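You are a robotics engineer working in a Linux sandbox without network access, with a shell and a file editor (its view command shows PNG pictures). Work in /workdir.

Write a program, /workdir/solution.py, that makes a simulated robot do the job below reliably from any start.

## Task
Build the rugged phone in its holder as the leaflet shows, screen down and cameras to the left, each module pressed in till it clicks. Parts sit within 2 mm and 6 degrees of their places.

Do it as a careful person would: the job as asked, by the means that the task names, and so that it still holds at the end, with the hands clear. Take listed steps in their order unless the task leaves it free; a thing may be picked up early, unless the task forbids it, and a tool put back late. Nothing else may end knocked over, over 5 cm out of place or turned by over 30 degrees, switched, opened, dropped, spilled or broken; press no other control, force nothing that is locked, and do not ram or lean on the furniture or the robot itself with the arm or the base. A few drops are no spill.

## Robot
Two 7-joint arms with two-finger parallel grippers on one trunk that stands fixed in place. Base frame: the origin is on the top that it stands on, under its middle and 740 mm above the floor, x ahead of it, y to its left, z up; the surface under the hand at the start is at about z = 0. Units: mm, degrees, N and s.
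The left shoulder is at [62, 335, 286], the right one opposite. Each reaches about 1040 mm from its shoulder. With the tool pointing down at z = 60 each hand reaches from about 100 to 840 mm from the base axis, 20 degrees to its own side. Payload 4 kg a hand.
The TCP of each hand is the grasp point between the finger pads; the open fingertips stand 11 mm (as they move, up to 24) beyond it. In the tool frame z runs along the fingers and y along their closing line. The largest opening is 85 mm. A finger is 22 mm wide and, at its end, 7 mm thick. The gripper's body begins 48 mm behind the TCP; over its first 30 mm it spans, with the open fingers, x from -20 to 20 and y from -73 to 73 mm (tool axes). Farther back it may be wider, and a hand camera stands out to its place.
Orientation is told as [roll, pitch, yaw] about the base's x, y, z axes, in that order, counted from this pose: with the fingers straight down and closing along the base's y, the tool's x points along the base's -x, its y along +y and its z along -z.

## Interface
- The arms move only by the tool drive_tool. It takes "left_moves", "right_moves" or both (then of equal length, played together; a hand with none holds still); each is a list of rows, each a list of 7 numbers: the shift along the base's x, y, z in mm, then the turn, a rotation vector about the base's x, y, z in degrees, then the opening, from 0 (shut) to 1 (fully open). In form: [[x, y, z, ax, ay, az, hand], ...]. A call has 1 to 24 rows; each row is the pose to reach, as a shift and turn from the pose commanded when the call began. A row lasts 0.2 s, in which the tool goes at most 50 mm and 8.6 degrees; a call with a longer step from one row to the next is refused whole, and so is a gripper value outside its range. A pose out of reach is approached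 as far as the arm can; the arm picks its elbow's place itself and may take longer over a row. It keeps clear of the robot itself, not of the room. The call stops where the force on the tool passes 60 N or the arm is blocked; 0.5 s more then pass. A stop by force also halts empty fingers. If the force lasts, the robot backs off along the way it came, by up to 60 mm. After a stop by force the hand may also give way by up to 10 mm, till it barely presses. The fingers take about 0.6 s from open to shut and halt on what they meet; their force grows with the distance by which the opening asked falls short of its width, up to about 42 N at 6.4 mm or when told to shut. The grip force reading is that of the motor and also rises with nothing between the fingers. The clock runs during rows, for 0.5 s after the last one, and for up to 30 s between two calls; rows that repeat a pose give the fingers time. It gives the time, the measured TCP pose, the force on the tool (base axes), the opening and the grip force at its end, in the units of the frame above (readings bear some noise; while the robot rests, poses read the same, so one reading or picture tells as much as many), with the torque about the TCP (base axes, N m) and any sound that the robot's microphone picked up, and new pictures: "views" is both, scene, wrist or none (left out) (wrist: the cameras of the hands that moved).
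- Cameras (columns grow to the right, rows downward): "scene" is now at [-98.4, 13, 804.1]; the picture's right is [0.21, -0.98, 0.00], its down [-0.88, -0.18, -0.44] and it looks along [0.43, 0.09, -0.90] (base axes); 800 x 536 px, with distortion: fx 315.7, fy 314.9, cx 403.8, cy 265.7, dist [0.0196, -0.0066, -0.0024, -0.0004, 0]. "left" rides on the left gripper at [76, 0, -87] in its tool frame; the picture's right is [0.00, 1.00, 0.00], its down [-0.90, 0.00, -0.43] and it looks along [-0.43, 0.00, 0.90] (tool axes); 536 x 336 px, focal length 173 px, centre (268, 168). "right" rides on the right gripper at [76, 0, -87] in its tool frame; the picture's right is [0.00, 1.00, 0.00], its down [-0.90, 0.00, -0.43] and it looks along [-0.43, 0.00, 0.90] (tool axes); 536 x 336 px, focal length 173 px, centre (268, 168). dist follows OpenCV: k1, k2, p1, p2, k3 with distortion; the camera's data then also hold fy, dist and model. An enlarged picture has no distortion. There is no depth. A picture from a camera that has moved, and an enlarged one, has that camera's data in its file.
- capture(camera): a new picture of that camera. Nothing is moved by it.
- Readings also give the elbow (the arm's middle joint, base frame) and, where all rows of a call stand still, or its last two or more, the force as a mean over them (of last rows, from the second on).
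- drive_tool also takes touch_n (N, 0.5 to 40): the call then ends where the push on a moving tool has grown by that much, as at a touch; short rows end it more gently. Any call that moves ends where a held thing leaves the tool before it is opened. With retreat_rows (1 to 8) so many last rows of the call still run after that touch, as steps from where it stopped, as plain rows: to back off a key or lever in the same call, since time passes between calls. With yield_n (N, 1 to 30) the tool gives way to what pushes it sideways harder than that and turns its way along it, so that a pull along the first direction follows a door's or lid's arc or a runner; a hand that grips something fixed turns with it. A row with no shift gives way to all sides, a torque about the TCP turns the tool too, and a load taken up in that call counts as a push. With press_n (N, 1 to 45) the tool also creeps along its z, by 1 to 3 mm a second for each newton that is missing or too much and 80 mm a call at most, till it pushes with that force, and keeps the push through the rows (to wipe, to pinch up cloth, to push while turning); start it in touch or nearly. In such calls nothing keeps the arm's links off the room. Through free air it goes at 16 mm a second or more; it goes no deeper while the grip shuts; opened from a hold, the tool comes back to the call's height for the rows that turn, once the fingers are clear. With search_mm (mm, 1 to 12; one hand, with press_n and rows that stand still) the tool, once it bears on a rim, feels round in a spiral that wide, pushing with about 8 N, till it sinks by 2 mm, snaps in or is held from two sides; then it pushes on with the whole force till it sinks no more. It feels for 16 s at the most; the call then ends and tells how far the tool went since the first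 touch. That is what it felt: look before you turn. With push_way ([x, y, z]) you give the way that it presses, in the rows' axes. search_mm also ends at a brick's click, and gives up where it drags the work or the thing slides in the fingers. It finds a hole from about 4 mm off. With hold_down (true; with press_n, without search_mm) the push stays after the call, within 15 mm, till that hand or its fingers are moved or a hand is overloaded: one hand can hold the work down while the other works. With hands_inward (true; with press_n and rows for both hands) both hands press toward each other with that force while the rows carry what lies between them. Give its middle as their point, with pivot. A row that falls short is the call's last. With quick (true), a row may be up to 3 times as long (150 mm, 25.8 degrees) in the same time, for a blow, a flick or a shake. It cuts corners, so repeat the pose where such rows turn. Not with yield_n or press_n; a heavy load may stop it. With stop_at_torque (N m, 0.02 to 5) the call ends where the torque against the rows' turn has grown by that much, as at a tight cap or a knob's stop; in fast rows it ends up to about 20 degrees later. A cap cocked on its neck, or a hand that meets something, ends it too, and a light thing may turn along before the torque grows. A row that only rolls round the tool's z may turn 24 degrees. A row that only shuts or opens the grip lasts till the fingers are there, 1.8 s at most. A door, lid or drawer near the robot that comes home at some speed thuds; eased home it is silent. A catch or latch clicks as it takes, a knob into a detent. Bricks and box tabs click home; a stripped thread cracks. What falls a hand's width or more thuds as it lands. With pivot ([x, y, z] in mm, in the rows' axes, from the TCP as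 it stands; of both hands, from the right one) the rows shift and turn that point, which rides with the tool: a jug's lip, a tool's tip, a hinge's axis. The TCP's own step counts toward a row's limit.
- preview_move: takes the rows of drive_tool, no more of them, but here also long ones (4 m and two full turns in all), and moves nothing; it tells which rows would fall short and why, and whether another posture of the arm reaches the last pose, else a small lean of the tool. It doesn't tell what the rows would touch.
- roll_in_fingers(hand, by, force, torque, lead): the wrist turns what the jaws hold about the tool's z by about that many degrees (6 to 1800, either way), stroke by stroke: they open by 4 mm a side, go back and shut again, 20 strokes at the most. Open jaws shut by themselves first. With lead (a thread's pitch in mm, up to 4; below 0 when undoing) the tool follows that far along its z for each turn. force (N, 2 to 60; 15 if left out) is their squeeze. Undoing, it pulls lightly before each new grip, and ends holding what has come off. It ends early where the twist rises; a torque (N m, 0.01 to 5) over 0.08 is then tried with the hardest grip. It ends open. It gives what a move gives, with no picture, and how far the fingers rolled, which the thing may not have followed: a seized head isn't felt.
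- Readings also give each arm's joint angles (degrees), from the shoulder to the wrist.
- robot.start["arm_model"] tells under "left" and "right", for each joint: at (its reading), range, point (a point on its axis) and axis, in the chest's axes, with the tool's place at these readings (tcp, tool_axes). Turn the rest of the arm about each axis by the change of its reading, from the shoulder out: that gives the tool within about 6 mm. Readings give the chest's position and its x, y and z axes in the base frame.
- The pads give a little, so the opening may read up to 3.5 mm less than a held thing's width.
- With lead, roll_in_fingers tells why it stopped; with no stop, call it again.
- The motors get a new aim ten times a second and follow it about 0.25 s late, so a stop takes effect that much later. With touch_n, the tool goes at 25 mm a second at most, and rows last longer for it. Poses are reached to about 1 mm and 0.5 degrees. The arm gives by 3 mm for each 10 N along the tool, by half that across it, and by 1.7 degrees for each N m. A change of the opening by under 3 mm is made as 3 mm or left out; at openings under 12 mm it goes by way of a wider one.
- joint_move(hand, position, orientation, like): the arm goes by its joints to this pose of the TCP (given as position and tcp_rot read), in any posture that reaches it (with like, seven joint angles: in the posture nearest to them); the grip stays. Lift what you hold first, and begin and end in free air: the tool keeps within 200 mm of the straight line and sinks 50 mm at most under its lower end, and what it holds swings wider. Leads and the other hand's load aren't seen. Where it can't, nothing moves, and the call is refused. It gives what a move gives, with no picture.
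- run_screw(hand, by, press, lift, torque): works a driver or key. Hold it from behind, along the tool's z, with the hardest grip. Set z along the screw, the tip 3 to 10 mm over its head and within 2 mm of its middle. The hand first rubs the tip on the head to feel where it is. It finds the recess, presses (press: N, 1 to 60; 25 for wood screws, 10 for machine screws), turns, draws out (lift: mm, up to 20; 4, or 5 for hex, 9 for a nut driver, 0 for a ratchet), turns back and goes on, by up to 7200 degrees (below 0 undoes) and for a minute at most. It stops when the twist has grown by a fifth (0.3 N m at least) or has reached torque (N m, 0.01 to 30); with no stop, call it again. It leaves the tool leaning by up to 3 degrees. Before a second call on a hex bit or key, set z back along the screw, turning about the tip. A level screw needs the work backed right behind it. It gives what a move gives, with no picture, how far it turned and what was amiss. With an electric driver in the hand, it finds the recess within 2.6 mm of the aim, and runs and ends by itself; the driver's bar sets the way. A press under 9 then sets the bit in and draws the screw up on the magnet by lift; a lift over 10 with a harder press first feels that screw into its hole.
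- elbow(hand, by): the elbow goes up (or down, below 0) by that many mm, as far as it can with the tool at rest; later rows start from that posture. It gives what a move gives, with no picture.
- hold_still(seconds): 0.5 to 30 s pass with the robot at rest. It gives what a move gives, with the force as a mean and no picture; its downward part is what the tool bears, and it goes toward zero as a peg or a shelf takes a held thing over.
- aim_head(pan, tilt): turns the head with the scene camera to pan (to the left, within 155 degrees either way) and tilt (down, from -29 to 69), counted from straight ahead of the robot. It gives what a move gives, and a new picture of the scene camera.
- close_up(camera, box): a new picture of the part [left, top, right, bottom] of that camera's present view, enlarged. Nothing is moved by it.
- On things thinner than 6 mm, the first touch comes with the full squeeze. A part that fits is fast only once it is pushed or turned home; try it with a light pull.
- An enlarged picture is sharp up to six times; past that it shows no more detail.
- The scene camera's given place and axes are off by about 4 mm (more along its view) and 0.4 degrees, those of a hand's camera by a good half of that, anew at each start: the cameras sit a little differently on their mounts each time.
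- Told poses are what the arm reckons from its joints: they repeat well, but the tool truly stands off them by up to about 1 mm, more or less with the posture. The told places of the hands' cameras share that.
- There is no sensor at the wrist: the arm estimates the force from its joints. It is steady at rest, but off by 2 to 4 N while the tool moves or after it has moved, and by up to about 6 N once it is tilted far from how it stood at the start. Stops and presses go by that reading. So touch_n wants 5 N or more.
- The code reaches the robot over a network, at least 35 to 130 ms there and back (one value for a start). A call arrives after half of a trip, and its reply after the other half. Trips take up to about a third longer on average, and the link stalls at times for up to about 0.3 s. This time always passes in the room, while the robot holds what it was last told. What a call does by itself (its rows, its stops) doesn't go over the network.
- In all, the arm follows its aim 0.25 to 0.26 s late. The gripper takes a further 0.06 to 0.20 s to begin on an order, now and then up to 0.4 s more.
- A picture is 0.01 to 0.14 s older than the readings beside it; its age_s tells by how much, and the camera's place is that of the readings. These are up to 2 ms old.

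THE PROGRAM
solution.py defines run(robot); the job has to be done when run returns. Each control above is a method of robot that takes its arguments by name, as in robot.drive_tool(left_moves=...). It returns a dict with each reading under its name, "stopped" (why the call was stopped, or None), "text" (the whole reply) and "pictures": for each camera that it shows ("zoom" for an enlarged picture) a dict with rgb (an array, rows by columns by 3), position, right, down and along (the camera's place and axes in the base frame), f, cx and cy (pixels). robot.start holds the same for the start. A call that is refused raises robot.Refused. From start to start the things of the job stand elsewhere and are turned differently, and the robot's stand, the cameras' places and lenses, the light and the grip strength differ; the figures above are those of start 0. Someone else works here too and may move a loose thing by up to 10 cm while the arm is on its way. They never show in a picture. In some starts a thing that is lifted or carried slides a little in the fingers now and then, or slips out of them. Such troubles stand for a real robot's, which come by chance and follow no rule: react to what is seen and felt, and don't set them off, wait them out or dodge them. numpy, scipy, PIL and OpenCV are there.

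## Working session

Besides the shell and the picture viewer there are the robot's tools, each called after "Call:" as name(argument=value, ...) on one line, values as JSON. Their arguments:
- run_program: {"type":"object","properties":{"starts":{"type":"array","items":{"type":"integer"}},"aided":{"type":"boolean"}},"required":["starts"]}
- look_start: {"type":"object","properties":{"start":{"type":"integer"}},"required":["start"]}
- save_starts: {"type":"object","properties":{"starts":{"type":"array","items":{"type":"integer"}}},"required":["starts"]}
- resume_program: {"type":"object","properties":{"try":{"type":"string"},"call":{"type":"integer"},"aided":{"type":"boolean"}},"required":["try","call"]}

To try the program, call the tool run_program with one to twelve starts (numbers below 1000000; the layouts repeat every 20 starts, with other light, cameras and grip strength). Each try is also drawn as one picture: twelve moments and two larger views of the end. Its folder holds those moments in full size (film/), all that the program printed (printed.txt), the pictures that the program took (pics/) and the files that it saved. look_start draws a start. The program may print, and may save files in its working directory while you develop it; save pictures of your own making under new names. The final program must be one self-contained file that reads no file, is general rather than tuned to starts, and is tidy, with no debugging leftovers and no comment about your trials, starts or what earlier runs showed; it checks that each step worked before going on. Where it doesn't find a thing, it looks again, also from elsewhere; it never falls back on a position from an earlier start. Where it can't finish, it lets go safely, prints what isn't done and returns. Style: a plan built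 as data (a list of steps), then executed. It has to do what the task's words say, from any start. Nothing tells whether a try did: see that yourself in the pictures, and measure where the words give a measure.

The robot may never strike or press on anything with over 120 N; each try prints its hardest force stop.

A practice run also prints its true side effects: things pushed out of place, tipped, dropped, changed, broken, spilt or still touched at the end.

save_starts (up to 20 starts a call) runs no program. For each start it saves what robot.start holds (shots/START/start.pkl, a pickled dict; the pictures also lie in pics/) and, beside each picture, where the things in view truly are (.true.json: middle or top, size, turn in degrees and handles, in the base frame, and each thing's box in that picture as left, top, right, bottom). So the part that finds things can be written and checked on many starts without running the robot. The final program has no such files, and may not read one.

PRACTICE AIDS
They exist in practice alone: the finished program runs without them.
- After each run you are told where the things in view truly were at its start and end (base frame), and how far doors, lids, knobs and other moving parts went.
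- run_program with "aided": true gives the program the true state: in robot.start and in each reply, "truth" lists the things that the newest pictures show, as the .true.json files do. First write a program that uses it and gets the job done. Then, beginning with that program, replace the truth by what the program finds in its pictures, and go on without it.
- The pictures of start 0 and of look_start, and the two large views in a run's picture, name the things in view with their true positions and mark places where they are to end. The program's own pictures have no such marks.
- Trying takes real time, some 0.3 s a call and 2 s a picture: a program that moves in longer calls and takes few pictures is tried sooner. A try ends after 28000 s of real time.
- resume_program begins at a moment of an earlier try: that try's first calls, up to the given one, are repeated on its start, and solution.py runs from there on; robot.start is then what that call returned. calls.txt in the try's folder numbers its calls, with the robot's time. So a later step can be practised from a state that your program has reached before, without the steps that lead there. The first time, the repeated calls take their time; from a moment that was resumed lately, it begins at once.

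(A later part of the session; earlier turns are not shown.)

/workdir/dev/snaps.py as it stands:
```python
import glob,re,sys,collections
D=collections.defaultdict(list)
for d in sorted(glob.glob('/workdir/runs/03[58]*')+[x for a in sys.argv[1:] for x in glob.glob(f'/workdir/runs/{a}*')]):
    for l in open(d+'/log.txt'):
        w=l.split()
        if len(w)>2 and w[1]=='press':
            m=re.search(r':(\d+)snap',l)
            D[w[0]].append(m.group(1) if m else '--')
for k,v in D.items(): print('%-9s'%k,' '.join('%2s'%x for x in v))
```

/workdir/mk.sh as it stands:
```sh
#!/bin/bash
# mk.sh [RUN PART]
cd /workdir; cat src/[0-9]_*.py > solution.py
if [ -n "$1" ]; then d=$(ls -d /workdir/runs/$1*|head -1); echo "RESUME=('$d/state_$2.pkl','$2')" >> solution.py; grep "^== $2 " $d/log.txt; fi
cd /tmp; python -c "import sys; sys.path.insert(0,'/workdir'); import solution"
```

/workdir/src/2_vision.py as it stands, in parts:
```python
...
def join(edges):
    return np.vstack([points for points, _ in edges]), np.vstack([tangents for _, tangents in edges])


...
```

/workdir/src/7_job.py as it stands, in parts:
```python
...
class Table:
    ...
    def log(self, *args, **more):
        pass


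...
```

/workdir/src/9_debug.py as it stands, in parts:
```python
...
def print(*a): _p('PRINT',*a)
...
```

Call:
run_program(starts=[76,77,78,79,80,81,82,83,84,85,86,87])

```text
start 76: the program ran to its end; ended at 1284 s after 878 calls; force stops 0; side effects: none; picture: runs/048_start76/film.png
truly, at the start (base frame, mm): screen frame middle [206.0, 8.0, 16.0], turned -91.0 degrees; earpiece middle [431.0, 379.0, 16.0], turned -135.0 degrees; antenna block middle [447.0, 300.0, 16.0], turned -135.0 degrees; main board middle [403.0, -193.0, 16.0], turned -109.0 degrees; charge board middle [479.0, 341.0, 16.0], turned -124.0 degrees; loudspeaker middle [285.0, 295.0, 16.0], turned -127.0 degrees; copper shield middle [415.0, 259.0, 15.0], turned -130.0 degrees; card module middle [318.0, 336.0, 15.0], turned -123.0 degrees; large camera middle [398.0, 338.0, 17.0], turned -129.0 degrees; medium camera middle [382.0, 418.0, 16.0], turned -136.0 degrees; small camera middle [383.0, 218.0, 16.0], turned -128.0 degrees; phone cell middle [324.0, -165.0, 17.0], turned -110.0 degrees; charging coil middle [294.0, -235.0, 14.0], turned -107.0 degrees; red power link middle [363.0, 293.0, 17.0], turned -128.0 degrees; orange bridge ribbon middle [361.0, -288.0, 17.0], turned -111.0 degrees; green back cover middle [474.0, -4.0, 7.0], turned 101.0 degrees
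truly, at the end (base frame, mm): screen frame middle [373.0, 30.0, 23.0], turned -90.0 degrees; earpiece middle [373.0, 97.0, 27.0], turned -90.0 degrees; main board middle [373.0, 65.0, 27.0], turned -90.0 degrees; charge board middle [386.0, -29.0, 27.0], turned -88.0 degrees; loudspeaker middle [360.0, -29.0, 27.0], turned -90.0 degrees; copper shield middle [390.0, 61.0, 28.0], turned -90.0 degrees; card module middle [356.0, 61.0, 28.0], turned -90.0 degrees; large camera middle [356.0, 80.0, 29.0], turned -89.0 degrees; medium camera middle [373.0, 81.0, 29.0], turned -180.0 degrees; phone cell middle [373.0, 12.0, 28.0], turned -90.0 degrees; charging coil middle [363.0, 6.0, 32.0], turned -90.0 degrees; red power link middle [359.0, 40.0, 29.0], turned -90.0 degrees; orange bridge ribbon middle [386.0, 11.0, 29.0], turned -90.0 degrees; green back cover middle [373.0, 30.0, 31.0], turned -90.0 degrees; camera window middle [373.0, 81.0, 38.0], turned -90.0 degrees; fingerprint reader middle [373.0, 54.0, 38.0], turned -128.0 degrees

start 77: the program ran to its end; ended at 1255 s after 896 calls; force stops 0; side effects: none; picture: runs/048_start77/film.png
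truly, at the start (base frame, mm): screen frame middle [205.0, 151.0, 16.0], turned -83.0 degrees; earpiece middle [280.0, 445.0, 16.0], turned -113.0 degrees; main board middle [303.0, -48.0, 16.0], turned -98.0 degrees; charge board middle [339.0, 428.0, 16.0], turned -102.0 degrees; loudspeaker middle [177.0, 312.0, 16.0], turned -105.0 degrees; copper shield middle [310.0, 328.0, 15.0], turned -108.0 degrees; card module middle [191.0, 362.0, 15.0], turned -101.0 degrees; large camera middle [265.0, 395.0, 17.0], turned -107.0 degrees; medium camera middle [220.0, 462.0, 16.0], turned -113.0 degrees; small camera middle [296.0, 278.0, 16.0], turned -106.0 degrees; phone cell middle [220.0, -34.0, 17.0], turned -100.0 degrees; charging coil middle [204.0, -109.0, 14.0], turned -97.0 degrees; red power link middle [249.0, 339.0, 17.0], turned -106.0 degrees; orange bridge ribbon middle [279.0, -149.0, 17.0], turned -101.0 degrees; green back cover middle [467.0, 140.0, 7.0], turned -100.0 degrees; camera window middle [208.0, -172.0, 15.0], turned -95.0 degrees
truly, at the end (base frame, mm): screen frame middle [373.0, 130.0, 23.0], turned -90.0 degrees; earpiece middle [373.0, 198.0, 27.0], turned -90.0 degrees; main board middle [373.0, 166.0, 27.0], turned -89.0 degrees; charge board middle [386.0, 72.0, 27.0], turned -90.0 degrees; copper shield middle [390.0, 162.0, 28.0], turned -90.0 degrees; large camera middle [356.0, 181.0, 29.0], turned -89.0 degrees; medium camera middle [373.0, 181.0, 29.0], turned -91.0 degrees; small camera middle [389.0, 181.0, 29.0], turned -90.0 degrees; phone cell middle [373.0, 112.0, 28.0], turned -90.0 degrees; red power link middle [360.0, 141.0, 29.0], turned -90.0 degrees; green back cover middle [373.0, 130.0, 31.0], turned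 -90.0 degrees; camera window middle [373.0, 181.0, 38.0], turned -90.0 degrees; fingerprint reader middle [373.0, 154.0, 38.0], turned -102.0 degrees; orange finger grip middle [373.0, 102.0, 38.0], turned -90.0 degrees

start 78: the program ran to its end; ended at 1187 s after 850 calls; force stops 0; side effects: none; picture: runs/048_start78/film.png
truly, at the start (base frame, mm): screen frame middle [212.0, 207.0, 16.0], turned -76.0 degrees; vibration coin motor middle [217.0, 467.0, 15.0], turned -109.0 degrees; earpiece middle [289.0, 502.0, 16.0], turned -111.0 degrees; antenna block middle [337.0, 437.0, 16.0], turned -111.0 degrees; main board middle [416.0, 31.0, 16.0], turned -91.0 degrees; charge board middle [350.0, 487.0, 16.0], turned -100.0 degrees; loudspeaker middle [192.0, 366.0, 16.0], turned -102.0 degrees; copper shield middle [325.0, 386.0, 15.0], turned -106.0 degrees; card module middle [204.0, 416.0, 15.0], turned -98.0 degrees; large camera middle [277.0, 452.0, 17.0], turned -105.0 degrees; medium camera middle [229.0, 517.0, 16.0], turned -111.0 degrees; small camera middle [312.0, 336.0, 16.0], turned -104.0 degrees; phone cell middle [333.0, 33.0, 17.0], turned -92.0 degrees; charging coil middle [327.0, -43.0, 14.0], turned -89.0 degrees; red power link middle [263.0, 395.0, 17.0], turned -104.0 degrees; orange bridge ribbon middle [406.0, -72.0, 17.0], turned -93.0 degrees
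truly, at the end (base frame, mm): screen frame middle [373.0, 180.0, 23.0], turned -90.0 degrees; vibration coin motor middle [355.0, 248.0, 26.0], turned -105.0 degrees; earpiece middle [373.0, 248.0, 27.0], turned -90.0 degrees; antenna block middle [391.0, 248.0, 27.0], turned -90.0 degrees; main board middle [373.0, 216.0, 27.0], turned -90.0 degrees; charge board middle [386.0, 122.0, 27.0], turned -90.0 degrees; copper shield middle [390.0, 212.0, 28.0], turned -90.0 degrees; large camera middle [356.0, 231.0, 29.0], turned -89.0 degrees; medium camera middle [373.0, 231.0, 29.0], turned -90.0 degrees; small camera middle [389.0, 231.0, 29.0], turned -91.0 degrees; phone cell middle [373.0, 162.0, 28.0], turned -90.0 degrees; red power link middle [359.0, 191.0, 29.0], turned -90.0 degrees; green back cover middle [373.0, 180.0, 31.0], turned -90.0 degrees; camera window middle [373.0, 231.0, 38.0], turned -90.0 degrees; fingerprint reader middle [373.0, 204.0, 38.0], turned -101.0 degrees; orange finger grip middle [373.0, 152.0, 38.0], turned -90.0 degrees

start 79: the program ran to its end; ended at 1315 s after 898 calls; force stops 0; side effects: none; picture: runs/048_start79/film.png
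truly, at the start (base frame, mm): screen frame middle [234.0, 30.0, 16.0], turned -84.0 degrees; vibration coin motor middle [246.0, 290.0, 15.0], turned -89.0 degrees; earpiece middle [302.0, 348.0, 16.0], turned -91.0 degrees; antenna block middle [369.0, 303.0, 16.0], turned -91.0 degrees; main board middle [272.0, -240.0, 16.0], turned -60.0 degrees; charge board middle [364.0, 354.0, 16.0], turned -80.0 degrees; loudspeaker middle [256.0, 186.0, 16.0], turned -83.0 degrees; copper shield middle [374.0, 251.0, 15.0], turned -86.0 degrees; card module middle [251.0, 238.0, 15.0], turned -79.0 degrees; large camera middle [307.0, 296.0, 17.0], turned -85.0 degrees; medium camera middle [240.0, 342.0, 16.0], turned -92.0 degrees; small camera middle [380.0, 199.0, 16.0], turned -84.0 degrees; phone cell middle [199.0, -281.0, 17.0], turned -61.0 degrees; charging coil middle [233.0, -349.0, 14.0], turned -58.0 degrees; red power link middle [313.0, 239.0, 17.0], turned -84.0 degrees; orange bridge ribbon middle [316.0, -334.0, 17.0], turned -62.0 degrees
truly, at the end (base frame, mm): screen frame middle [373.0, -20.0, 23.0], turned -90.0 degrees; vibration coin motor middle [355.0, 48.0, 26.0], turned -89.0 degrees; earpiece middle [373.0, 48.0, 27.0], turned -90.0 degrees; antenna block middle [391.0, 48.0, 27.0], turned -90.0 degrees; main board middle [373.0, 16.0, 27.0], turned -90.0 degrees; charge board middle [386.0, -78.0, 27.0], turned -90.0 degrees; loudspeaker middle [360.0, -78.0, 27.0], turned -90.0 degrees; copper shield middle [390.0, 12.0, 28.0], turned -90.0 degrees; card module middle [356.0, 12.0, 28.0], turned -90.0 degrees; large camera middle [356.0, 31.0, 29.0], turned -89.0 degrees; medium camera middle [373.0, 31.0, 29.0], turned -90.0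 degrees; charging coil middle [363.0, -44.0, 32.0], turned -91.0 degrees; red power link middle [359.0, -9.0, 29.0], turned -90.0 degrees; orange bridge ribbon middle [385.0, -38.0, 29.0], turned -90.0 degrees; green back cover middle [373.0, -20.0, 31.0], turned -90.0 degrees; camera window middle [373.0, 31.0, 38.0], turned -90.0 degrees

start 80: the program ran to its end; ended at 1788 s after 1171 calls; force stops 0; side effects: none; picture: runs/048_start80/film.png
truly, at the start (base frame, mm): screen frame middle [247.0, -41.0, 16.0], turned -91.0 degrees; earpiece middle [254.0, 281.0, 16.0], turned -111.0 degrees; antenna block middle [302.0, 216.0, 16.0], turned -111.0 degrees; main board middle [304.0, -188.0, 16.0], turned -88.0 degrees; charge board middle [314.0, 267.0, 16.0], turned -99.0 degrees; loudspeaker middle [157.0, 144.0, 16.0], turned -102.0 degrees; copper shield middle [290.0, 165.0, 15.0], turned -106.0 degrees; card module middle [169.0, 195.0, 15.0], turned -98.0 degrees; large camera middle [241.0, 231.0, 17.0], turned -105.0 degrees; medium camera middle [193.0, 296.0, 16.0], turned -111.0 degrees; small camera middle [277.0, 115.0, 16.0], turned -103.0 degrees; phone cell middle [220.0, -189.0, 17.0], turned -90.0 degrees; charging coil middle [218.0, -265.0, 14.0], turned -87.0 degrees; red power link middle [228.0, 174.0, 17.0], turned -104.0 degrees; orange bridge ribbon middle [298.0, -292.0, 17.0], turned -91.0 degrees; green back cover middle [460.0, -107.0, 7.0], turned -91.0 degrees
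truly, at the end (base frame, mm): screen frame middle [373.0, -20.0, 23.0], turned -90.0 degrees; antenna block middle [391.0, 47.0, 27.0], turned -90.0 degrees; main board middle [373.0, 15.0, 27.0], turned -90.0 degrees; charge board middle [386.0, -79.0, 27.0], turned -90.0 degrees; copper shield middle [390.0, 11.0, 28.0], turned -90.0 degrees; small camera middle [389.0, 31.0, 29.0], turned -91.0 degrees; orange bridge ribbon middle [385.0, -38.0, 29.0], turned -90.0 degrees; green back cover middle [373.0, -20.0, 31.0], turned -90.0 degrees; camera window middle [373.0, 31.0, 38.0], turned -90.0 degrees; fingerprint reader middle [373.0, 4.0, 38.0], turned -98.0 degrees; orange finger grip middle [373.0, -48.0, 38.0], turned -90.0 degrees

start 81: the program ran to its end; ended at 1219 s after 864 calls; force stops 0; side effects: none; picture: runs/048_start81/film.png
truly, at the start (base frame, mm): screen frame middle [240.0, 130.0, 16.0], turned -67.0 degrees; earpiece middle [274.0, 520.0, 16.0], turned -108.0 degrees; antenna block middle [324.0, 457.0, 16.0], turned -108.0 degrees; main board middle [349.0, -25.0, 16.0], turned -95.0 degrees; charge board middle [334.0, 508.0, 16.0], turned -97.0 degrees; loudspeaker middle [182.0, 379.0, 16.0], turned -100.0 degrees; copper shield middle [314.0, 406.0, 15.0], turned -103.0 degrees; card module middle [193.0, 430.0, 15.0], turned -96.0 degrees; large camera middle [263.0, 469.0, 17.0], turned -102.0 degrees; small camera middle [304.0, 355.0, 16.0], turned -101.0 degrees; phone cell middle [265.0, -17.0, 17.0], turned -96.0 degrees; charging coil middle [254.0, -92.0, 14.0], turned -93.0 degrees; red power link middle [252.0, 412.0, 17.0], turned -102.0 degrees; orange bridge ribbon middle [331.0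, -128.0, 17.0], turned -97.0 degrees; green back cover middle [464.0, 255.0, 7.0], turned -73.0 degrees; camera window middle [262.0, -155.0, 15.0], turned -91.0 degrees
truly, at the end (base frame, mm): screen frame middle [373.0, 180.0, 23.0], turned -90.0 degrees; earpiece middle [373.0, 248.0, 27.0], turned -90.0 degrees; antenna block middle [391.0, 248.0, 27.0], turned -90.0 degrees; main board middle [373.0, 216.0, 27.0], turned -91.0 degrees; charge board middle [386.0, 122.0, 27.0], turned -90.0 degrees; copper shield middle [390.0, 212.0, 28.0], turned -90.0 degrees; large camera middle [356.0, 231.0, 29.0], turned -89.0 degrees; small camera middle [389.0, 231.0, 29.0], turned -89.0 degrees; phone cell middle [373.0, 162.0, 28.0], turned -90.0 degrees; red power link middle [359.0, 191.0, 29.0], turned -91.0 degrees; green back cover middle [373.0, 180.0, 31.0], turned -90.0 degrees; camera window middle [373.0, 231.0, 38.0], turned -90.0 degrees; fingerprint reader middle [373.0, 204.0, 38.0], turned -106.0 degrees; orange finger grip middle [373.0, 152.0, 38.0], turned -90.0 degrees

start 82: the program ran to its end; ended at 1282 s after 877 calls; force stops 0; side effects: none; picture: runs/048_start82/film.png
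truly, at the start (base frame, mm): screen frame middle [247.0, -31.0, 16.0], turned -104.0 degrees; main board middle [296.0, -245.0, 16.0], turned -88.0 degrees; charge board middle [303.0, 306.0, 16.0], turned -67.0 degrees; loudspeaker middle [234.0, 119.0, 16.0], turned -70.0 degrees; copper shield middle [336.0, 207.0, 15.0], turned -74.0 degrees; card module middle [218.0, 168.0, 15.0], turned -66.0 degrees; large camera middle [261.0, 237.0, 17.0], turned -73.0 degrees; medium camera middle [185.0, 267.0, 16.0], turned -79.0 degrees; small camera middle [352.0, 158.0, 16.0], turned -71.0 degrees; phone cell middle [212.0, -247.0, 17.0], turned -89.0 degrees; charging coil middle [210.0, -323.0, 14.0], turned -86.0 degrees; red power link middle [279.0, 182.0, 17.0], turned -72.0 degrees; orange bridge ribbon middle [291.0, -349.0, 17.0], turned -90.0 degrees; green back cover middle [475.0, -76.0, 7.0], turned -108.0 degrees; camera window middle [226.0, -385.0, 15.0], turned -84.0 degrees; orange finger grip middle [343.0, -348.0, 15.0], turned -87.0 degrees
truly, at the end (base frame, mm): screen frame middle [373.0, -20.0, 23.0], turned -90.0 degrees; copper shield middle [390.0, 11.0, 28.0], turned -90.0 degrees; small camera middle [389.0, 31.0, 29.0], turned -91.0 degrees; green back cover middle [373.0, -20.0, 31.0], turned -90.0 degrees; camera window middle [373.0, 31.0, 38.0], turned -90.0 degrees; fingerprint reader middle [373.0, 4.0, 38.0], turned -75.0 degrees; orange finger grip middle [373.0, -48.0, 38.0], turned -90.0 degrees

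start 83: the program ran to its end; ended at 1386 s after 933 calls; force stops 0; side effects: none; picture: runs/048_start83/film.png
truly, at the start (base frame, mm): screen frame middle [186.0, 244.0, 16.0], turned -81.0 degrees; vibration coin motor middle [309.0, 474.0, 15.0], turned -86.0 degrees; earpiece middle [363.0, 535.0, 16.0], turned -89.0 degrees; antenna block middle [432.0, 492.0, 16.0], turned -89.0 degrees; main board middle [290.0, -32.0, 16.0], turned -118.0 degrees; charge board middle [424.0, 544.0, 16.0], turned -77.0 degrees; loudspeaker middle [324.0, 371.0, 16.0], turned -80.0 degrees; copper shield middle [439.0, 441.0, 15.0], turned -84.0 degrees; card module middle [317.0, 423.0, 15.0], turned -76.0 degrees; large camera middle [371.0, 483.0, 17.0], turned -83.0 degrees; medium camera middle [302.0, 526.0, 16.0], turned -89.0 degrees; small camera middle [447.0, 389.0, 16.0], turned -81.0 degrees; phone cell middle [216.0, 9.0, 17.0], turned -120.0 degrees; charging coil middle [176.0, -55.0, 14.0], turned -117.0 degrees; red power link middle [379.0, 426.0, 17.0], turned -82.0 degrees; orange bridge ribbon middle [232.0, -119.0, 17.0], turned -121.0 degrees
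truly, at the end (base frame, mm): screen frame middle [323.0, 180.0, 23.0], turned -90.0 degrees; vibration coin motor middle [305.0, 247.0, 26.0], turned -83.0 degrees; earpiece middle [323.0, 247.0, 27.0], turned -90.0 degrees; antenna block middle [341.0, 247.0, 27.0], turned -90.0 degrees; charge board middle [336.0, 121.0, 27.0], turned -93.0 degrees; loudspeaker middle [310.0, 121.0, 27.0], turned -91.0 degrees; copper shield middle [340.0, 211.0, 28.0], turned -90.0 degrees; card module middle [306.0, 211.0, 28.0], turned -90.0 degrees; large camera middle [306.0, 231.0, 29.0], turned -89.0 degrees; small camera middle [339.0, 231.0, 29.0], turned -88.0 degrees; red power link middle [309.0, 190.0, 29.0], turned -90.0 degrees; green back cover middle [323.0, 180.0, 31.0], turned -90.0 degrees; camera window middle [323.0, 231.0, 38.0], turned -90.0 degrees; fingerprint reader middle [323.0, 204.0, 38.0], turned -83.0 degrees; orange finger grip middle [323.0, 152.0, 38.0], turned -90.0 degrees

start 84: the program ran to its end; ended at 1487 s after 1018 calls; force stops 0; side effects: none; picture: runs/048_start84/film.png
truly, at the start (base frame, mm): screen frame middle [220.0, -3.0, 16.0], turned -95.0 degrees; vibration coin motor middle [275.0, 300.0, 15.0], turned -110.0 degrees; earpiece middle [348.0, 335.0, 16.0], turned -112.0 degrees; antenna block middle [395.0, 268.0, 16.0], turned -112.0 degrees; main board middle [367.0, -212.0, 16.0], turned -116.0 degrees; charge board middle [408.0, 319.0, 16.0], turned -101.0 degrees; loudspeaker middle [248.0, 200.0, 16.0], turned -104.0 degrees; copper shield middle [381.0, 218.0, 15.0], turned -107.0 degrees; card module middle [261.0, 250.0, 15.0], turned -100.0 degrees; large camera middle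 [335.0, 284.0, 17.0], turned -106.0 degrees; medium camera middle [288.0, 351.0, 16.0], turned -112.0 degrees; small camera middle [368.0, 168.0, 16.0], turned -105.0 degrees; phone cell middle [292.0, -174.0, 17.0], turned -117.0 degrees; charging coil middle [255.0, -240.0, 14.0], turned -115.0 degrees; red power link middle [320.0, 228.0, 17.0], turned -105.0 degrees; orange bridge ribbon middle [314.0, -301.0, 17.0], turned -119.0 degrees
truly, at the end (base frame, mm): screen frame middle [373.0, 30.0, 23.0], turned -90.0 degrees; vibration coin motor middle [355.0, 97.0, 26.0], turned -108.0 degrees; earpiece middle [373.0, 97.0, 27.0], turned -90.0 degrees; antenna block middle [391.0, 97.0, 27.0], turned -90.0 degrees; main board middle [373.0, 65.0, 27.0], turned -90.0 degrees; charge board middle [386.0, -29.0, 27.0], turned -90.0 degrees; loudspeaker middle [360.0, -29.0, 27.0], turned -90.0 degrees; copper shield middle [390.0, 61.0, 28.0], turned -90.0 degrees; card module middle [356.0, 61.0, 28.0], turned -90.0 degrees; large camera middle [356.0, 81.0, 29.0], turned -88.0 degrees; medium camera middle [373.0, 81.0, 29.0], turned 91.0 degrees; phone cell middle [373.0, 12.0, 28.0], turned -90.0 degrees; charging coil middle [363.0, 6.0, 32.0], turned -90.0 degrees; red power link middle [359.0, 40.0, 29.0], turned -90.0 degrees; orange bridge ribbon middle [386.0, 11.0, 29.0], turned -90.0 degrees; green back cover middle [373.0, 30.0, 31.0], turned -90.0 degrees

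start 85: the program ran to its end; ended at 1291 s after 901 calls; force stops 0; side effects: none; picture: runs/048_start85/film.png
truly, at the start (base frame, mm): screen frame middle [228.0, -21.0, 16.0], turned -74.0 degrees; earpiece middle [397.0, 321.0, 16.0], turned -83.0 degrees; main board middle [301.0, -248.0, 16.0], turned -77.0 degrees; charge board middle [457.0, 337.0, 16.0], turned -71.0 degrees; loudspeaker middle [375.0, 155.0, 16.0], turned -74.0 degrees; copper shield middle [483.0, 236.0, 15.0], turned -78.0 degrees; card module middle [362.0, 205.0, 15.0], turned -70.0 degrees; large camera middle [410.0, 271.0, 17.0], turned -77.0 degrees; medium camera middle [337.0, 306.0, 16.0], turned -83.0 degrees; phone cell middle [219.0, -265.0, 17.0], turned -79.0 degrees; charging coil middle [231.0, -340.0, 14.0], turned -76.0 degrees; red power link middle [424.0, 215.0, 17.0], turned -76.0 degrees; orange bridge ribbon middle [315.0, -351.0, 17.0], turned -80.0 degrees; green back cover middle [478.0, 31.0, 7.0], turned -87.0 degrees; camera window middle [257.0, -398.0, 15.0], turned -74.0 degrees; fingerprint reader middle [435.0, 170.0, 15.0], turned -82.0 degrees
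truly, at the end (base frame, mm): screen frame middle [373.0, -20.0, 23.0], turned -90.0 degrees; earpiece middle [373.0, 48.0, 27.0], turned -90.0 degrees; main board middle [373.0, 16.0, 27.0], turned -90.0 degrees; charge board middle [386.0, -78.0, 27.0], turned -88.0 degrees; loudspeaker middle [360.0, -78.0, 27.0], turned -91.0 degrees; copper shield middle [390.0, 12.0, 28.0], turned -90.0 degrees; card module middle [356.0, 12.0, 28.0], turned -90.0 degrees; large camera middle [356.0, 31.0, 29.0], turned -89.0 degrees; medium camera middle [373.0, 31.0, 29.0], turned -89.0 degrees; phone cell middle [373.0, -38.0, 28.0], turned -90.0 degrees; charging coil middle [363.0, -44.0, 32.0], turned -89.0 degrees; red power link middle [359.0, -9.0, 29.0], turned -90.0 degrees; orange bridge ribbon middle [385.0, -38.0, 29.0], turned -90.0 degrees; green back cover middle [373.0, -20.0, 31.0], turned -90.0 degrees; camera window middle [373.0, 31.0, 38.0], turned -90.0 degrees; fingerprint reader middle [373.0, 4.0, 38.0], turned -82.0 degrees

start 86: the program ran to its end; ended at 1183 s after 860 calls; force stops 0; side effects: none; picture: runs/048_start86/film.png
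truly, at the start (base frame, mm): screen frame middle [209.0, -41.0, 16.0], turned -108.0 degrees; earpiece middle [245.0, 315.0, 16.0], turned -73.0 degrees; antenna block middle [323.0, 293.0, 16.0], turned -73.0 degrees; main board middle [363.0, -236.0, 16.0], turned -85.0 degrees; charge board middle [302.0, 340.0, 16.0], turned -61.0 degrees; loudspeaker middle [253.0, 147.0, 16.0], turned -64.0 degrees; copper shield middle [345.0, 246.0, 15.0], turned -68.0 degrees; card module middle [232.0, 194.0, 15.0], turned -60.0 degrees; large camera middle [267.0, 267.0, 17.0], turned -67.0 degrees; medium camera middle [189.0, 289.0, 16.0], turned -73.0 degrees; small camera middle [366.0, 198.0, 16.0], turned -65.0 degrees; phone cell middle [279.0, -242.0, 17.0], turned -87.0 degrees; charging coil middle [280.0, -318.0, 14.0], turned -84.0 degrees; red power link middle [291.0, 215.0, 17.0], turned -66.0 degrees; orange bridge ribbon middle [362.0, -340.0, 17.0], turned -88.0 degrees; green back cover middle [462.0, 15.0, 7.0], turned -83.0 degrees
truly, at the end (base frame, mm): screen frame middle [373.0, -20.0, 23.0], turned -90.0 degrees; antenna block middle [391.0, 48.0, 27.0], turned -90.0 degrees; main board middle [373.0, 16.0, 27.0], turned -90.0 degrees; charge board middle [386.0, -78.0, 27.0], turned -90.0 degrees; loudspeaker middle [360.0, -78.0, 27.0], turned -90.0 degrees; copper shield middle [390.0, 12.0, 28.0], turned -90.0 degrees; large camera middle [356.0, 31.0, 29.0], turned -89.0 degrees; small camera middle [389.0, 31.0, 29.0], turned -89.0 degrees; phone cell middle [373.0, -38.0, 28.0], turned -90.0 degrees; red power link middle [359.0, -9.0, 29.0], turned -90.0 degrees; orange bridge ribbon middle [385.0, -38.0, 29.0], turned -90.0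 degrees; green back cover middle [373.0, -20.0, 31.0], turned -90.0 degrees; camera window middle [373.0, 31.0, 38.0], turned -90.0 degrees; fingerprint reader middle [373.0, 4.0, 38.0], turned -74.0 degrees; orange finger grip middle [373.0, -48.0, 38.0], turned -90.0 degrees

start 87: the program ran to its end; ended at 1284 s after 871 calls; force stops 0; side effects: none; picture: runs/048_start87/film.png
truly, at the start (base frame, mm): screen frame middle [212.0, 200.0, 16.0], turned -64.0 degrees; vibration coin motor middle [224.0, 504.0, 15.0], turned -124.0 degrees; earpiece middle [304.0, 519.0, 16.0], turned -126.0 degrees; antenna block middle [332.0, 444.0, 16.0], turned -126.0 degrees; main board middle [232.0, -20.0, 16.0], turned -77.0 degrees; charge board middle [358.0, 489.0, 16.0], turned -115.0 degrees; loudspeaker middle [173.0, 413.0, 16.0], turned -118.0 degrees; copper shield middle [307.0, 398.0, 15.0], turned -121.0 degrees; card module middle [199.0, 459.0, 15.0], turned -114.0 degrees; large camera middle [278.0, 474.0, 17.0], turned -120.0 degrees; medium camera middle [249.0, 549.0, 16.0], turned -127.0 degrees; small camera middle [282.0, 353.0, 16.0], turned -119.0 degrees; phone cell middle [150.0, -38.0, 17.0], turned -79.0 degrees; charging coil middle [162.0, -113.0, 14.0], turned -76.0 degrees; red power link middle [250.0, 423.0, 17.0], turned -120.0 degrees; orange bridge ribbon middle [246.0, -124.0, 17.0], turned -80.0 degrees
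truly, at the end (base frame, mm): screen frame middle [373.0, 180.0, 23.0], turned -90.0 degrees; earpiece middle [373.0, 248.0, 27.0], turned -90.0 degrees; antenna block middle [391.0, 248.0, 27.0], turned -90.0 degrees; charge board middle [386.0, 122.0, 27.0], turned -91.0 degrees; copper shield middle [390.0, 212.0, 28.0], turned -90.0 degrees; large camera middle [356.0, 231.0, 29.0], turned -89.0 degrees; small camera middle [389.0, 231.0, 29.0], turned -90.0 degrees; green back cover middle [373.0, 180.0, 31.0], turned -90.0 degrees; camera window middle [373.0, 231.0, 38.0], turned -90.0 degrees; fingerprint reader middle [373.0, 204.0, 38.0], turned -125.0 degrees; orange finger grip middle [373.0, 152.0, 38.0], turned -90.0 degrees
```

```bash
cd /workdir; W=500 python dev/ev.py 048; python dev/snaps.py 048; grep -h END runs/048*/log.txt | tr '\n' ' '
```

```text
## 048_start76 20 steps END real 1562 rss 293
## 048_start77 20 steps END real 1534 rss 295
## 048_start78 20 steps END real 1492 rss 295
## 048_start79 20 steps END real 1607 rss 293
   speaker : SLIP L0 z0 .92 OK
## 048_start80 20 steps END real 2064 rss 288
   frame : SLIP L0 z9 t16 .89 !ad to be drawn into the open L0 z9 t15 .88 !ad to be drawn into the open L0 z9 t15 .88 L0 z9 t15 .89 !ad to be drawn into the open L0 z9 t16 .88 grip !the fingers missed it L0 z9 t16 .88 grip !the fingers missed it L0 z8 t14 .88 !ad to be drawn into the open L0 z8 t15 .87 grip press
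   card : SLIP L0 z0 .95 OK
## 048_start81 20 steps END real 1529 rss 293
## 048_start82 20 steps END real 1566 rss 295
## 048_start83 20 steps END real 1695 rss 292
   window : SLIP L0 z1 .95 grip SLIP L0 z39 t11 .91 OK
## 048_start84 20 steps END real 1711 rss 291
   card : !the fingers missed it L0 z11 .95 OK
   medium : SLIP L2 z3 .83 top.36 L2 z5 .87 TURN L0 z0 .94 OK
   link : !the fingers missed it L0 z14 .92 OK
   reader : !the fingers missed it L0 z13 .97 OK
## 048_start85 20 steps END real 1548 rss 293
   reader : !the fingers missed it L0 z14 .98 OK
## 048_start86 20 steps END real 1488 rss 294
## 048_start87 20 steps END real 1608 rss 293
frame     -- -- -- -- -- -- -- -- -- -- -- -- -- -- -- -- -- -- -- -- -- -- -- -- -- -- -- -- -- -- -- -- -- -- -- --
antenna    7  9  7  8 14  2 12  8 11  6 13  6  8  6  6 15  7 12  8  8 10 13  6  9  7  7 10  8  5  6  6  9  6  5  6  9
earpiece  22 30 22 23 14 20 22  9 20 27 21 21 25 27 20  6 28 16 29 30 29 23 22 25 20 16 23 32 23 18 26 26 23 23 24 23
motor      6  7  7  8 12  3 12  8 19  8  6  6  8 18  6  7  6  8  7 22  6  7  7  9  8  9  9 19  8  9  9  9 19 19  8  8
board     30 30 37 32 29 26 35 30 19 22 22 26 40 30 38 29 36 32 38 36 39 22 19 25 32 35 29 37 38 30 24 33 27 35 37 23
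speaker   23 23  4 28 19 27 22 23  5 25  6 13 30 22 19 24 27 17 29 20 24 22 21 16 19 28 29 26 27 21 26 23 29 26 29 36
charge    26 26 31 30 16 15 27 28 50 27 47 24 14 19 23 20 28 18 18 -- -- 49 19 18 25 22 12 13 26 24 34 30 19 28 24 18 26
card      17 29 20 22 27  8 20 12 22 25 14 21 25 29 25 30 30 27 12 22 27 27 17 24 29  7 23 28 23 19 22 20 30 24 12
shield    27 27 22 24 17 19 24 14 22 18 17 15  4 27 31 23 24 17 12 14 27 20 27 17 20 18 24 16 21 20 23 18 21 21 22
small      3  6  6  4  4 -- 10  5 12 10 12  4 18  3 10  3  8  4 14 13  6 14  4  5 20  8  6  6 15 10  5 -- 14 20  4  5 12
medium    14 14  4  7  7  4  4  6  4  5 16  5  6 16  6 13  6 12 14  9  9  6 17  7  5  7  6 17  7  6  6  8 11  4  7
large     14 13 23 14 24 22 28 14 17 27 27 22 31 24 29 19 19 24 22 17 21 24 27  4 23 29 18 16 30 26 14 27 29 18 24
cell      12 17 12 24 13 18 20 15 20 19 14 14 17 18 18  9 20 13 13 15 22  7 17  9 11  4 18 14  7 18 11 12 21  9 13  9 13
ribbon    16 12 16  4  4  3  2  6  6  3 10  5 14  4 12 13  6 15 13 11  8 13  9  4 12  5  7 10 13 14 14  6 11  5  6
link      24 28 20 13 18 23 14 13 16 18 17 23 20 23 28 22 24 13 24 21 15 28 24 30 24 17 25 23 22 16 21 27 22 18 15
coil      21 35 22 20 37 33 18 33 27 28 34 20 28 32 20 24 31 27 20 17 22 20 26 30 19 27 34 33 22 28 38 20 28 35 28
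cover     27 23 26 18 14 25 20 15 19 21 20 25 17 19 23 21 27 16 25 20 26 25 15 26 28 17 23 29 19 18 19 23 20 12 18
grip      27 24 13 15 25 25 26 22 27 23 19 19 21 26 29 26 19 30 25 27 26 25 26 12 29 24 28 14 31 25 20 28 20 20 30
reader    17 25 14 15 11 31 21 30 24 26 29 22 24 29 26 31 24 19 30 22 23 18 28 22 24 17 30 22 37 22 16 25 21 31 34
window    30 21 19 21 26 22 21 21 19 26 28 28 16 24 28 26 20 12 28 19 20 16 24 21 22 22 20 22 24 31 27 28 25 29
END real 1562 rss 293 END real 1534 rss 295 END real 1492 rss 295 END real 1607 rss 293 END real 2064 rss 288 END real 1529 rss 293 END real 1566 rss 295 END real 1695 rss 292 END real 1711 rss 291 END real 1548 rss 293 END real 1488 rss 294 END real 1608 rss 293 
```

```bash
cd /workdir; for p in card link reader; do python dev/ev.py 048_start84 $p | cut -c1-200 | sed -n 3,12p; done; python dev/ev.py 048_start85 reader | cut -c1-200| sed -n 3,12p; grep -H -B1 "^charge press" runs/048*/log.txt | cut -c10-230 | grep -v '^--' | sed 's#/log.txt##'
```

```text
497 card phone r (372.3 30.1 19.34 y-89.9 t0.0) s=0.86  
504 card first r (260.5 250.0 13.00 y-100.5 t0.0) s=0.96  
507 card second r (260.3 249.9 12.36 y-99.6 t0.7) s=0.97 0 
522 card gripped r  [-0.20 -2.02 26.60 | t0.2] u 0 24 w10.8 g0 F[1 0 4]
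PRINT card module: the fingers missed it
543 card phone r (372.5 30.2 19.37 y-89.9 t0.4) s=0.85  
550 card first r (259.9 250.4 13.00 y-99.6 t0.0) s=0.92  
552 card second r (260.5 250.1 11.27 y-99.4 t0.9) s=0.95 0 
561 card gripped r  [-0.06 -1.93 24.20 | t0.2] u 0 24 w14.0 g16 F[1 1 0]
568 card in hand r (355.5 61.7 39.04 y-90.1 t0.6) s=0.96 [-0.10 0.23 0.02 | 0.6 0.1 0.0] 
1060 link phone r (372.3 29.9 18.84 y-89.9 t0.8) s=0.84  
1066 link first r (317.9 228.7 13.00 y-104.0 t0.0) s=0.89  
1069 link second r (317.8 228.6 11.23 y-105.0 t0.8) s=0.93 0 
1082 link gripped r  [-6.54 0.05 29.70 | t0.1] v 0 20 w5.6 g0 F[0 0 2]
PRINT power link: the fingers missed it
1100 link phone l (373.5 29.4 20.44 y-90.0 t0.0) s=0.80  
1107 link first l (318.9 229.0 13.00 y-110.0 t0.0) s=0.92  
1110 link second l (318.8 228.5 13.66 y-108.4 t1.1) s=0.92 0 
1125 link gripped l  [-5.93 -0.26 27.60 | t0.2] v 0 20 w10.0 g24 F[1 1 2]
1132 link in hand l (359.2 40.7 39.31 y-90.2 t1.9) s=0.98 [-0.33 -0.31 -0.16 | -0.7 1.6 -0.2] 
1341 reader phone r (372.5 30.5 19.38 y-90.0 t0.5) s=0.92  
1347 reader first r (306.1 184.7 13.00 y-100.3 t0.0) s=0.92  
1350 reader second r (306.3 184.2 11.37 y-100.3 t0.9) s=0.98 0 
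1358 reader gripped r  [-0.33 -0.14 26.40 | t0.1] v 0 22 w8.5 g1 F[3 2 3]
PRINT fingerprint reader: the fingers missed it
1376 reader phone l (373.4 30.0 21.03 y-90.0 t0.4) s=0.93  
1382 reader first l (306.5 185.1 13.00 y-89.9 t0.0) s=0.93  
1385 reader second l (306.4 185.0 12.82 y-89.9 t1.4) s=0.97 0 
1398 reader gripped l  [0.08 0.02 24.70 | t0.1] v 0 22 w12.0 g18 F[ 0 -2  2]
1402 reader in hand l (372.7 54.4 46.04 y-90.0 t1.5) s=0.96 [-0.14 -0.03 0.01 | -0.2 1.4 0.0] 
1131 reader phone l (373.4 -20.2 20.54 y-90.1 t0.5) s=0.94  
1138 reader first l (435.2 170.3 13.00 y-99.7 t0.0) s=0.96  
1140 reader second l (435.4 170.2 12.89 y-99.7 t0.8) s=0.98 0 
1154 reader gripped l  [0.30 0.46 27.80 | t0.2] v 0 22 w7.2 g5 F[0 1 5]
PRINT fingerprint reader: the fingers missed it
1173 reader phone r (373.2 -20.6 20.44 y-90.0 t0.6) s=0.90  
1180 reader first r (433.1 170.1 13.00 y-94.6 t0.0) s=0.95  
1182 reader second r (432.6 170.4 13.79 y-94.6 t0.2) s=0.98 0 
1190 reader gripped r  [0.00 -0.31 24.70 | t0.1] v 0 22 w12.0 g18 F[ 0 -1  1]
1196 reader in hand r (373.3 3.6 46.38 y-90.1 t0.8) s=1.00 [-0.36 -0.28 -0.00 | -0.4 -0.4 -0.0] 
start76-482 charge seated l (386.0 -28.2 25.00 y-89.0 t2.3) s=0.66 [-0.05 -0.31 1.00 | -1.6 1.6 1.0] 
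start76:charge press [0.1 -0.1] 0.0:6 0.8:11 1.0:17 1.2:22snap 1.3:29 

start77-474 charge seated l (385.8 71.6 25.00 y-89.5 t0.4) s=0.93 [0.36 -0.37 1.00 | 0.4 -0.0 0.5] 
start77:charge press [0.9 0.4] 0.2:6 0.9:12snap 1.0:19 

start78-461 charge seated l (386.4 121.6 25.00 y-90.6 t0.2) s=0.90 [0.09 -0.17 1.00 | 0.1 0.2 -0.7] 
start78:charge press [0.1 0.4] 0.3:7 1.2:13snap 1.3:20 

start79-524 charge seated l (386.2 -78.6 25.00 y-90.2 t0.6) s=0.88 [-0.45 -0.05 1.00 | 0.4 0.4 -0.2] 
start79:charge press [0.6 0.9] -0.3:5 0.1:10 0.2:16 0.1:22 1.0:26snap 1.1:32 

start80-950 charge seated r (385.9 -78.4 25.00 y-89.4 t0.8) s=0.85 [-0.23 0.01 1.00 | 0.7 -0.4 0.5] 
start80:charge press [0.8 -0.4] 0.2:6 0.9:12 1.1:18 1.8:24snap 2.0:30 

start81-466 charge seated l (385.7 121.5 25.00 y-89.3 t0.6) s=0.91 [-0.16 -0.38 1.00 | 0.2 0.5 0.6] 
start81:charge press [0.2 0.4] -0.2:9 0.3:15 0.7:18 0.9:27 1.2:34snap 1.3:42 

start82-463 charge seated r (386.0 -78.6 25.00 y-89.4 t3.0) s=0.87 [-0.29 0.33 1.00 | 0.8 2.8 0.5] 
start82:charge press [0.7 0.1] 0.2:6 0.4:10 0.6:17 0.9:24 1.6:30snap 1.7:36 

start83-480 charge seated l (336.2 120.5 25.00 y-89.2 t0.8) s=0.61 [0.57 -0.13 1.00 | 0.4 -0.7 0.4] 
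start83:charge press [0.1 0.7] 0.2:6 0.5:12 1.2:19snap 1.4:26 

start84-472 charge seated l (386.5 -28.3 25.00 y-90.0 t0.4) s=0.89 [-0.37 0.13 1.00 | 0.4 -0.0 -0.0] 
start84:charge press [0.5 0.3] -0.1:8 0.3:13 0.4:19 0.6:23 1.5:28snap 1.6:34 

start85-465 charge seated l (386.1 -78.8 25.00 y-88.5 t0.9) s=0.84 [-0.30 0.11 1.00 | 0.7 0.5 1.4] 
start85:charge press [0.6 0.6] 0.1:5 0.5:10 0.8:13 0.9:19 1.3:24snap 1.2:29 

start86-448 charge seated r (386.8 -77.8 25.00 y-89.6 t0.7) s=0.91 [-0.34 0.14 1.00 | 0.6 -0.3 0.3] 
start86:charge press [0.3 -0.2] -0.2:8 0.3:13 1.0:18snap 1.1:25 

start87-468 charge seated l (386.0 120.9 25.00 y-91.6 t0.5) s=0.89 [0.57 -0.83 1.00 | 0.4 -0.3 -1.6] 
start87:charge press [0.4 0.3] 0.0:7 0.2:14 0.5:21 1.1:26snap 1.2:33 
```

```bash
cd /workdir; cat > dev/rise.py <<'E'
import glob,re,sys,numpy as np,collections
rows=[]
for run in sys.argv[1:]:
  for f in sorted(glob.glob(f'runs/{run}*/log.txt')):
    z=ph=None
    for l in open(f):
        w=l.split()
        if len(w)>6 and w[2]=='phone': ph=float(w[6])
        if len(w)>6 and w[2]=='second': z=float(w[6])
        m=re.match(r'\d+ (\w+) gripped (\w)\s+\[(\S+) (\S+) (\S+) \| t(\S+)\] (\w) (\S+) (\S+) w(\S+) g(\S+) F\[\s*(\S+)\s+(\S+)\s+(\S+)\]',l)
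        if m and z and 10<z<16 and float(m[6])<1: rows.append((f.split('/')[1],m[1],m[2],z,ph,float(m[5]),m[7],float(m[10]),float(m[11]),float(m[4]),float(m[14])))
med={}
for r in rows: med.setdefault((r[1],r[6]),[]).append(r[5])
rise=np.array([r[5]-np.median(med[r[1],r[6]]) for r in rows]); z=np.array([r[3] for r in rows]); ph=np.array([r[4] for r in rows])
print(len(rows),'z',z.mean().round(2),z.std().round(2),'ph',ph.mean().round(2),ph.std().round(2),'corr',np.corrcoef(z,ph)[0,1].round(2))
for r,x in zip(rows,rise):
    if x>0.7: print(r,round(x,1))
g=collections.defaultdict(list)
for r in rows: g[r[0][-2:],r[2]].append((r[3]-13,r[4]-20))
print(' '.join('%s%s:%.1f/%.1f'%(*k,*np.mean(v,0)) for k,v in g.items() if len(v)>3))
print('within sd',np.mean([np.std(v,0) for v in g.values() if len(v)>3],0))
E
python dev/rise.py 046 048
```

```text
Traceback (most recent call last):
  File "/workdir/dev/rise.py", line 8, in <module>
    if len(w)>6 and w[2]=='phone': ph=float(w[6])
                                      ~~~~~^^^^^^
ValueError: could not convert string to float: '|'
```

```bash
cd /workdir; sed -i "s/w\[2\]=='phone'/w[2]=='phone' and w[0]!='survey'/" dev/rise.py; python dev/rise.py 046 048
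```

```text
349 z 13.3 0.6 ph 20.4 0.42 corr 0.44
('046_start64', 'coil', 'l', 14.14, 20.81, 23.2, 'u', 26.1, 17.0, -1.72, 2.0) 0.8
('048_start77', 'small', 'r', 14.16, 21.2, 26.1, 'u', 9.1, 24.0, -0.27, 0.0) 0.8
('048_start78', 'cell', 'l', 13.08, 20.28, 23.9, 'v', 48.0, 20.0, 0.65, 6.0) 0.9
('048_start83', 'ribbon', 'l', 13.51, 20.62, 28.8, 'v', 8.8, 30.0, 0.17, 2.0) 0.8
('048_start84', 'card', 'r', 12.36, 19.34, 26.6, 'u', 10.8, 0.0, -2.02, 4.0) 2.1
('048_start84', 'link', 'r', 11.23, 18.84, 29.7, 'v', 5.6, 0.0, 0.05, 2.0) 2.3
('048_start84', 'reader', 'r', 11.37, 19.38, 26.4, 'v', 8.5, 1.0, -0.14, 3.0) 1.9
('048_start85', 'reader', 'l', 12.89, 20.54, 27.8, 'v', 7.2, 5.0, 0.46, 5.0) 3.3
64l:0.5/0.6 64r:0.5/0.6 65l:0.7/0.6 66l:0.4/0.2 66r:0.6/0.8 67l:0.3/0.4 68r:0.2/0.2 68l:0.1/0.2 70l:0.2/0.2 70r:0.4/0.7 71l:0.6/0.3 71r:0.4/0.4 72l:-0.1/0.3 74l:0.4/0.5 75r:0.1/0.3 75l:0.7/0.6 76l:0.3/0.3 76r:0.2/0.3 77r:0.9/0.6 77l:0.4/0.6 78r:0.3/0.2 78l:0.4/0.5 79r:0.7/0.7 79l:-0.1/0.4 80l:-0.2/0.1 80r:-0.1/0.1 81l:-0.1/0.3 82l:0.2/0.4 82r:-0.6/-0.2 83l:0.9/0.9 84l:0.5/0.5 84r:-1.0/-0.8 85l:0.3/0.2 86l:0.3/0.3 86r:0.5/0.6 87l:0.3/0.7
within sd [0.42604051 0.27678908]
```

```bash
cd /workdir; ls runs/048_start85 | grep -v state_; awk '{for(i=1;i<=4;i++) if ($i+0>1139 && $i+0<1156 && i>1) {print; break}}' runs/048_start85/calls.txt | cut -c1-220
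```

```text
calls.txt
film
film.png
log.txt
pics
printed.txt
scans.pkl
solution.py
views.pkl
796 1140.2 s drive_tool
797 1140.2 s close_up
798 1141.4 s drive_tool
799 1142.4 s drive_tool
800 1143.5 s drive_tool
801 1145.4 s drive_tool
802 1147.4 s drive_tool
803 1149.3 s drive_tool
804 1151.3 s drive_tool
805 1152.8 s drive_tool
806 1154.3 s drive_tool
```

```bash
cd /workdir; ./mk.sh 048_start85 reader; echo "ONLY='reader'; VERBOSE=('pick',)" >> solution.py;  python dev/ev.py 048_start80 frame | cut -c1-200 | head -50
```

```text
== reader call 780 real 1378
## 048_start80 20 steps END real 2064 rss 288
frame call 22 real 320
77 frame phone l (373.0 -20.1 19.76 y-90.0 t0.3) s=1.00  
84 frame first l (246.5 -42.4 13.00 y-90.8 t0.0) s=0.59  
87 frame second l (247.2 -41.3 13.41 y-91.5 t0.2) s=0.89 0 
99 frame gripped l  [-0.12 0.11 14.90 | t0.2] v 0 74 w63.9 g19 F[ 0 -1  2]
STOPPED 101.4 drive_tool [fit, place, carry_over, follow, drive] stopped in row 9 (left hand): the held thing left the tool; the comman [array([303., -30.,  49.])]
PRINT screen frame: the left arm did not finish a move: stopped in row 9 (left hand): the held thing left the tool; the commanded pose is now the measured one
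HITS 3 [(0, 285, -38, 13, -90, 0, 0.6), (0, 290, -41, 26, -89, 0, 0.49)]
135 frame first l (285.3 -37.6 2.00 y-90.3 t0.0) s=0.62  
139 frame second l (284.4 -37.2 9.40 y-90.5 t16.5) s=0.89 0 
154 frame drag l  75 -5.02 [286.19 -37.21 39.57 | t0.0] w0.0 g28 F[-1 -1  2]
PRINT screen frame: it had to be drawn into the open
204 frame phone r (372.7 -20.4 19.82 y-90.0 t0.2) s=0.89  
210 frame first r (287.1 -19.2 2.00 y-90.8 t0.0) s=0.64  
213 frame second r (287.6 -18.6 8.74 y-91.3 t15.7) s=0.88 0 
229 frame drag r  90 -5.76 [289.31 -18.67 38.94 | t0.0] w0.0 g32 F[ 0 -3  0]
PRINT screen frame: it had to be drawn into the open
273 frame first r (287.7 -2.7 2.00 y-87.7 t0.0) s=0.65  
276 frame second r (287.7 -2.4 8.75 y-86.7 t15.7) s=0.88 0 
300 frame phone r (373.1 -20.0 19.48 y-90.0 t0.3) s=1.00  
306 frame first r (287.6 -0.7 2.00 y-86.9 t0.0) s=0.64  
309 frame second r (288.0 -2.2 8.83 y-86.7 t15.7) s=0.89 0 
325 frame drag r  105 -5.67 [289.71 -2.08 39.03 | t0.0] w0.0 g32 F[ 2 -2  2]
PRINT screen frame: it had to be drawn into the open
370 frame first r (279.9 14.1 2.00 y-83.1 t0.0) s=0.53  
373 frame second r (279.0 11.6 9.19 y-78.9 t16.6) s=0.88 0 
397 frame gripped r  [8.79 0.10 23.37 | t0.6] v 0 70 w61.2 g3 F[4 0 5]
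PRINT screen frame: the fingers missed it
419 frame phone l (372.9 -20.2 19.51 y-90.0 t0.2) s=1.00  
425 frame first l (279.2 11.0 2.00 y-79.0 t0.0) s=0.64  
428 frame second l (278.9 11.6 9.19 y-78.9 t16.6) s=0.88 0 
451 frame gripped l  [0.95 -1.58 19.89 | t0.1] v 0 67.50 w59.1 g9 F[-3 -1  6]
PRINT screen frame: the fingers missed it
470 frame phone r (372.9 -20.4 19.96 y-90.0 t0.1) s=0.90  
476 frame first r (282.8 5.3 2.00 y-82.5 t0.0) s=0.62  
479 frame second r (282.6 4.9 8.26 y-82.1 t14.8) s=0.88 0 
492 frame drag r  135 1.53 [284.21 5.16 38.49 | t0.0] w0.0 g24 F[-1 -2  0]
PRINT screen frame: it had to be drawn into the open
545 frame phone l (372.9 -20.5 19.80 y-90.0 t0.1) s=0.99  
551 frame first l (272.8 12.6 2.00 y-78.6 t0.0) s=0.62  
554 frame second l (274.3 12.6 8.43 y-76.2 t15.1) s=0.87 0 
578 frame gripped l  [-0.13 -0.07 19.00 | t0.3] v 0 74 w63.9 g18 F[ 1 -2  3]
582 frame in hand l (372.3 -21.0 34.37 y-90.2 t0.1) s=0.99 [0.25 0.00 -0.00 | -0.1 0.1 -0.2] 
588 frame down l  [0.04 0.09 0.00 | 0.1 0.1 0.1] 1.50 w63.9 g18 F[0 0 1]
588 frame in hand l (372.8 -20.3 21.46 y-90.2 t0.2) s=0.97 [-0.04 -0.00 -0.00 | -0.0 0.0 0.0] 
591 frame seated l (372.9 -20.5 20.00 y-90.1 t0.1) s=0.97 [0.04 -0.01 0.00 | -0.1 0.1 -0.1] 
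frame press [-0.1 0.3] 0.3:12 
```

Call:
resume_program(try="048_start85", call=780)

```text
start 85: the program ran to its end; ended at 1178 s after 44 calls; force stops 0; side effects: none; picture: runs/049_start85/film.png
truly, at the start (base frame, mm): screen frame middle [228.0, -21.0, 16.0], turned -74.0 degrees; earpiece middle [397.0, 321.0, 16.0], turned -83.0 degrees; main board middle [301.0, -248.0, 16.0], turned -77.0 degrees; charge board middle [457.0, 337.0, 16.0], turned -71.0 degrees; loudspeaker middle [375.0, 155.0, 16.0], turned -74.0 degrees; copper shield middle [483.0, 236.0, 15.0], turned -78.0 degrees; card module middle [362.0, 205.0, 15.0], turned -70.0 degrees; large camera middle [410.0, 271.0, 17.0], turned -77.0 degrees; medium camera middle [337.0, 306.0, 16.0], turned -83.0 degrees; phone cell middle [219.0, -265.0, 17.0], turned -79.0 degrees; charging coil middle [231.0, -340.0, 14.0], turned -76.0 degrees; red power link middle [424.0, 215.0, 17.0], turned -76.0 degrees; orange bridge ribbon middle [315.0, -351.0, 17.0], turned -80.0 degrees; green back cover middle [478.0, 31.0, 7.0], turned -87.0 degrees; camera window middle [257.0, -398.0, 15.0], turned -74.0 degrees; fingerprint reader middle [435.0, 170.0, 15.0], turned -82.0 degrees
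truly, at the end (base frame, mm): screen frame middle [373.0, -20.0, 23.0], turned -90.0 degrees; earpiece middle [373.0, 47.0, 27.0], turned -90.0 degrees; main board middle [373.0, 15.0, 27.0], turned -90.0 degrees; charge board middle [386.0, -79.0, 27.0], turned -88.0 degrees; loudspeaker middle [360.0, -79.0, 27.0], turned -91.0 degrees; copper shield middle [390.0, 11.0, 28.0], turned -90.0 degrees; card module middle [356.0, 11.0, 28.0], turned -90.0 degrees; large camera middle [356.0, 31.0, 29.0], turned -89.0 degrees; medium camera middle [373.0, 31.0, 29.0], turned -89.0 degrees; phone cell middle [373.0, -38.0, 28.0], turned -90.0 degrees; charging coil middle [363.0, -44.0, 32.0], turned -89.0 degrees; red power link middle [359.0, -10.0, 29.0], turned -90.0 degrees; orange bridge ribbon middle [385.0, -39.0, 29.0], turned -90.0 degrees; green back cover middle [373.0, -20.0, 31.0], turned -90.0 degrees; camera window middle [257.0, -398.0, 15.0], turned -74.0 degrees; fingerprint reader middle [373.0, 4.0, 38.0], turned -77.0 degrees
```

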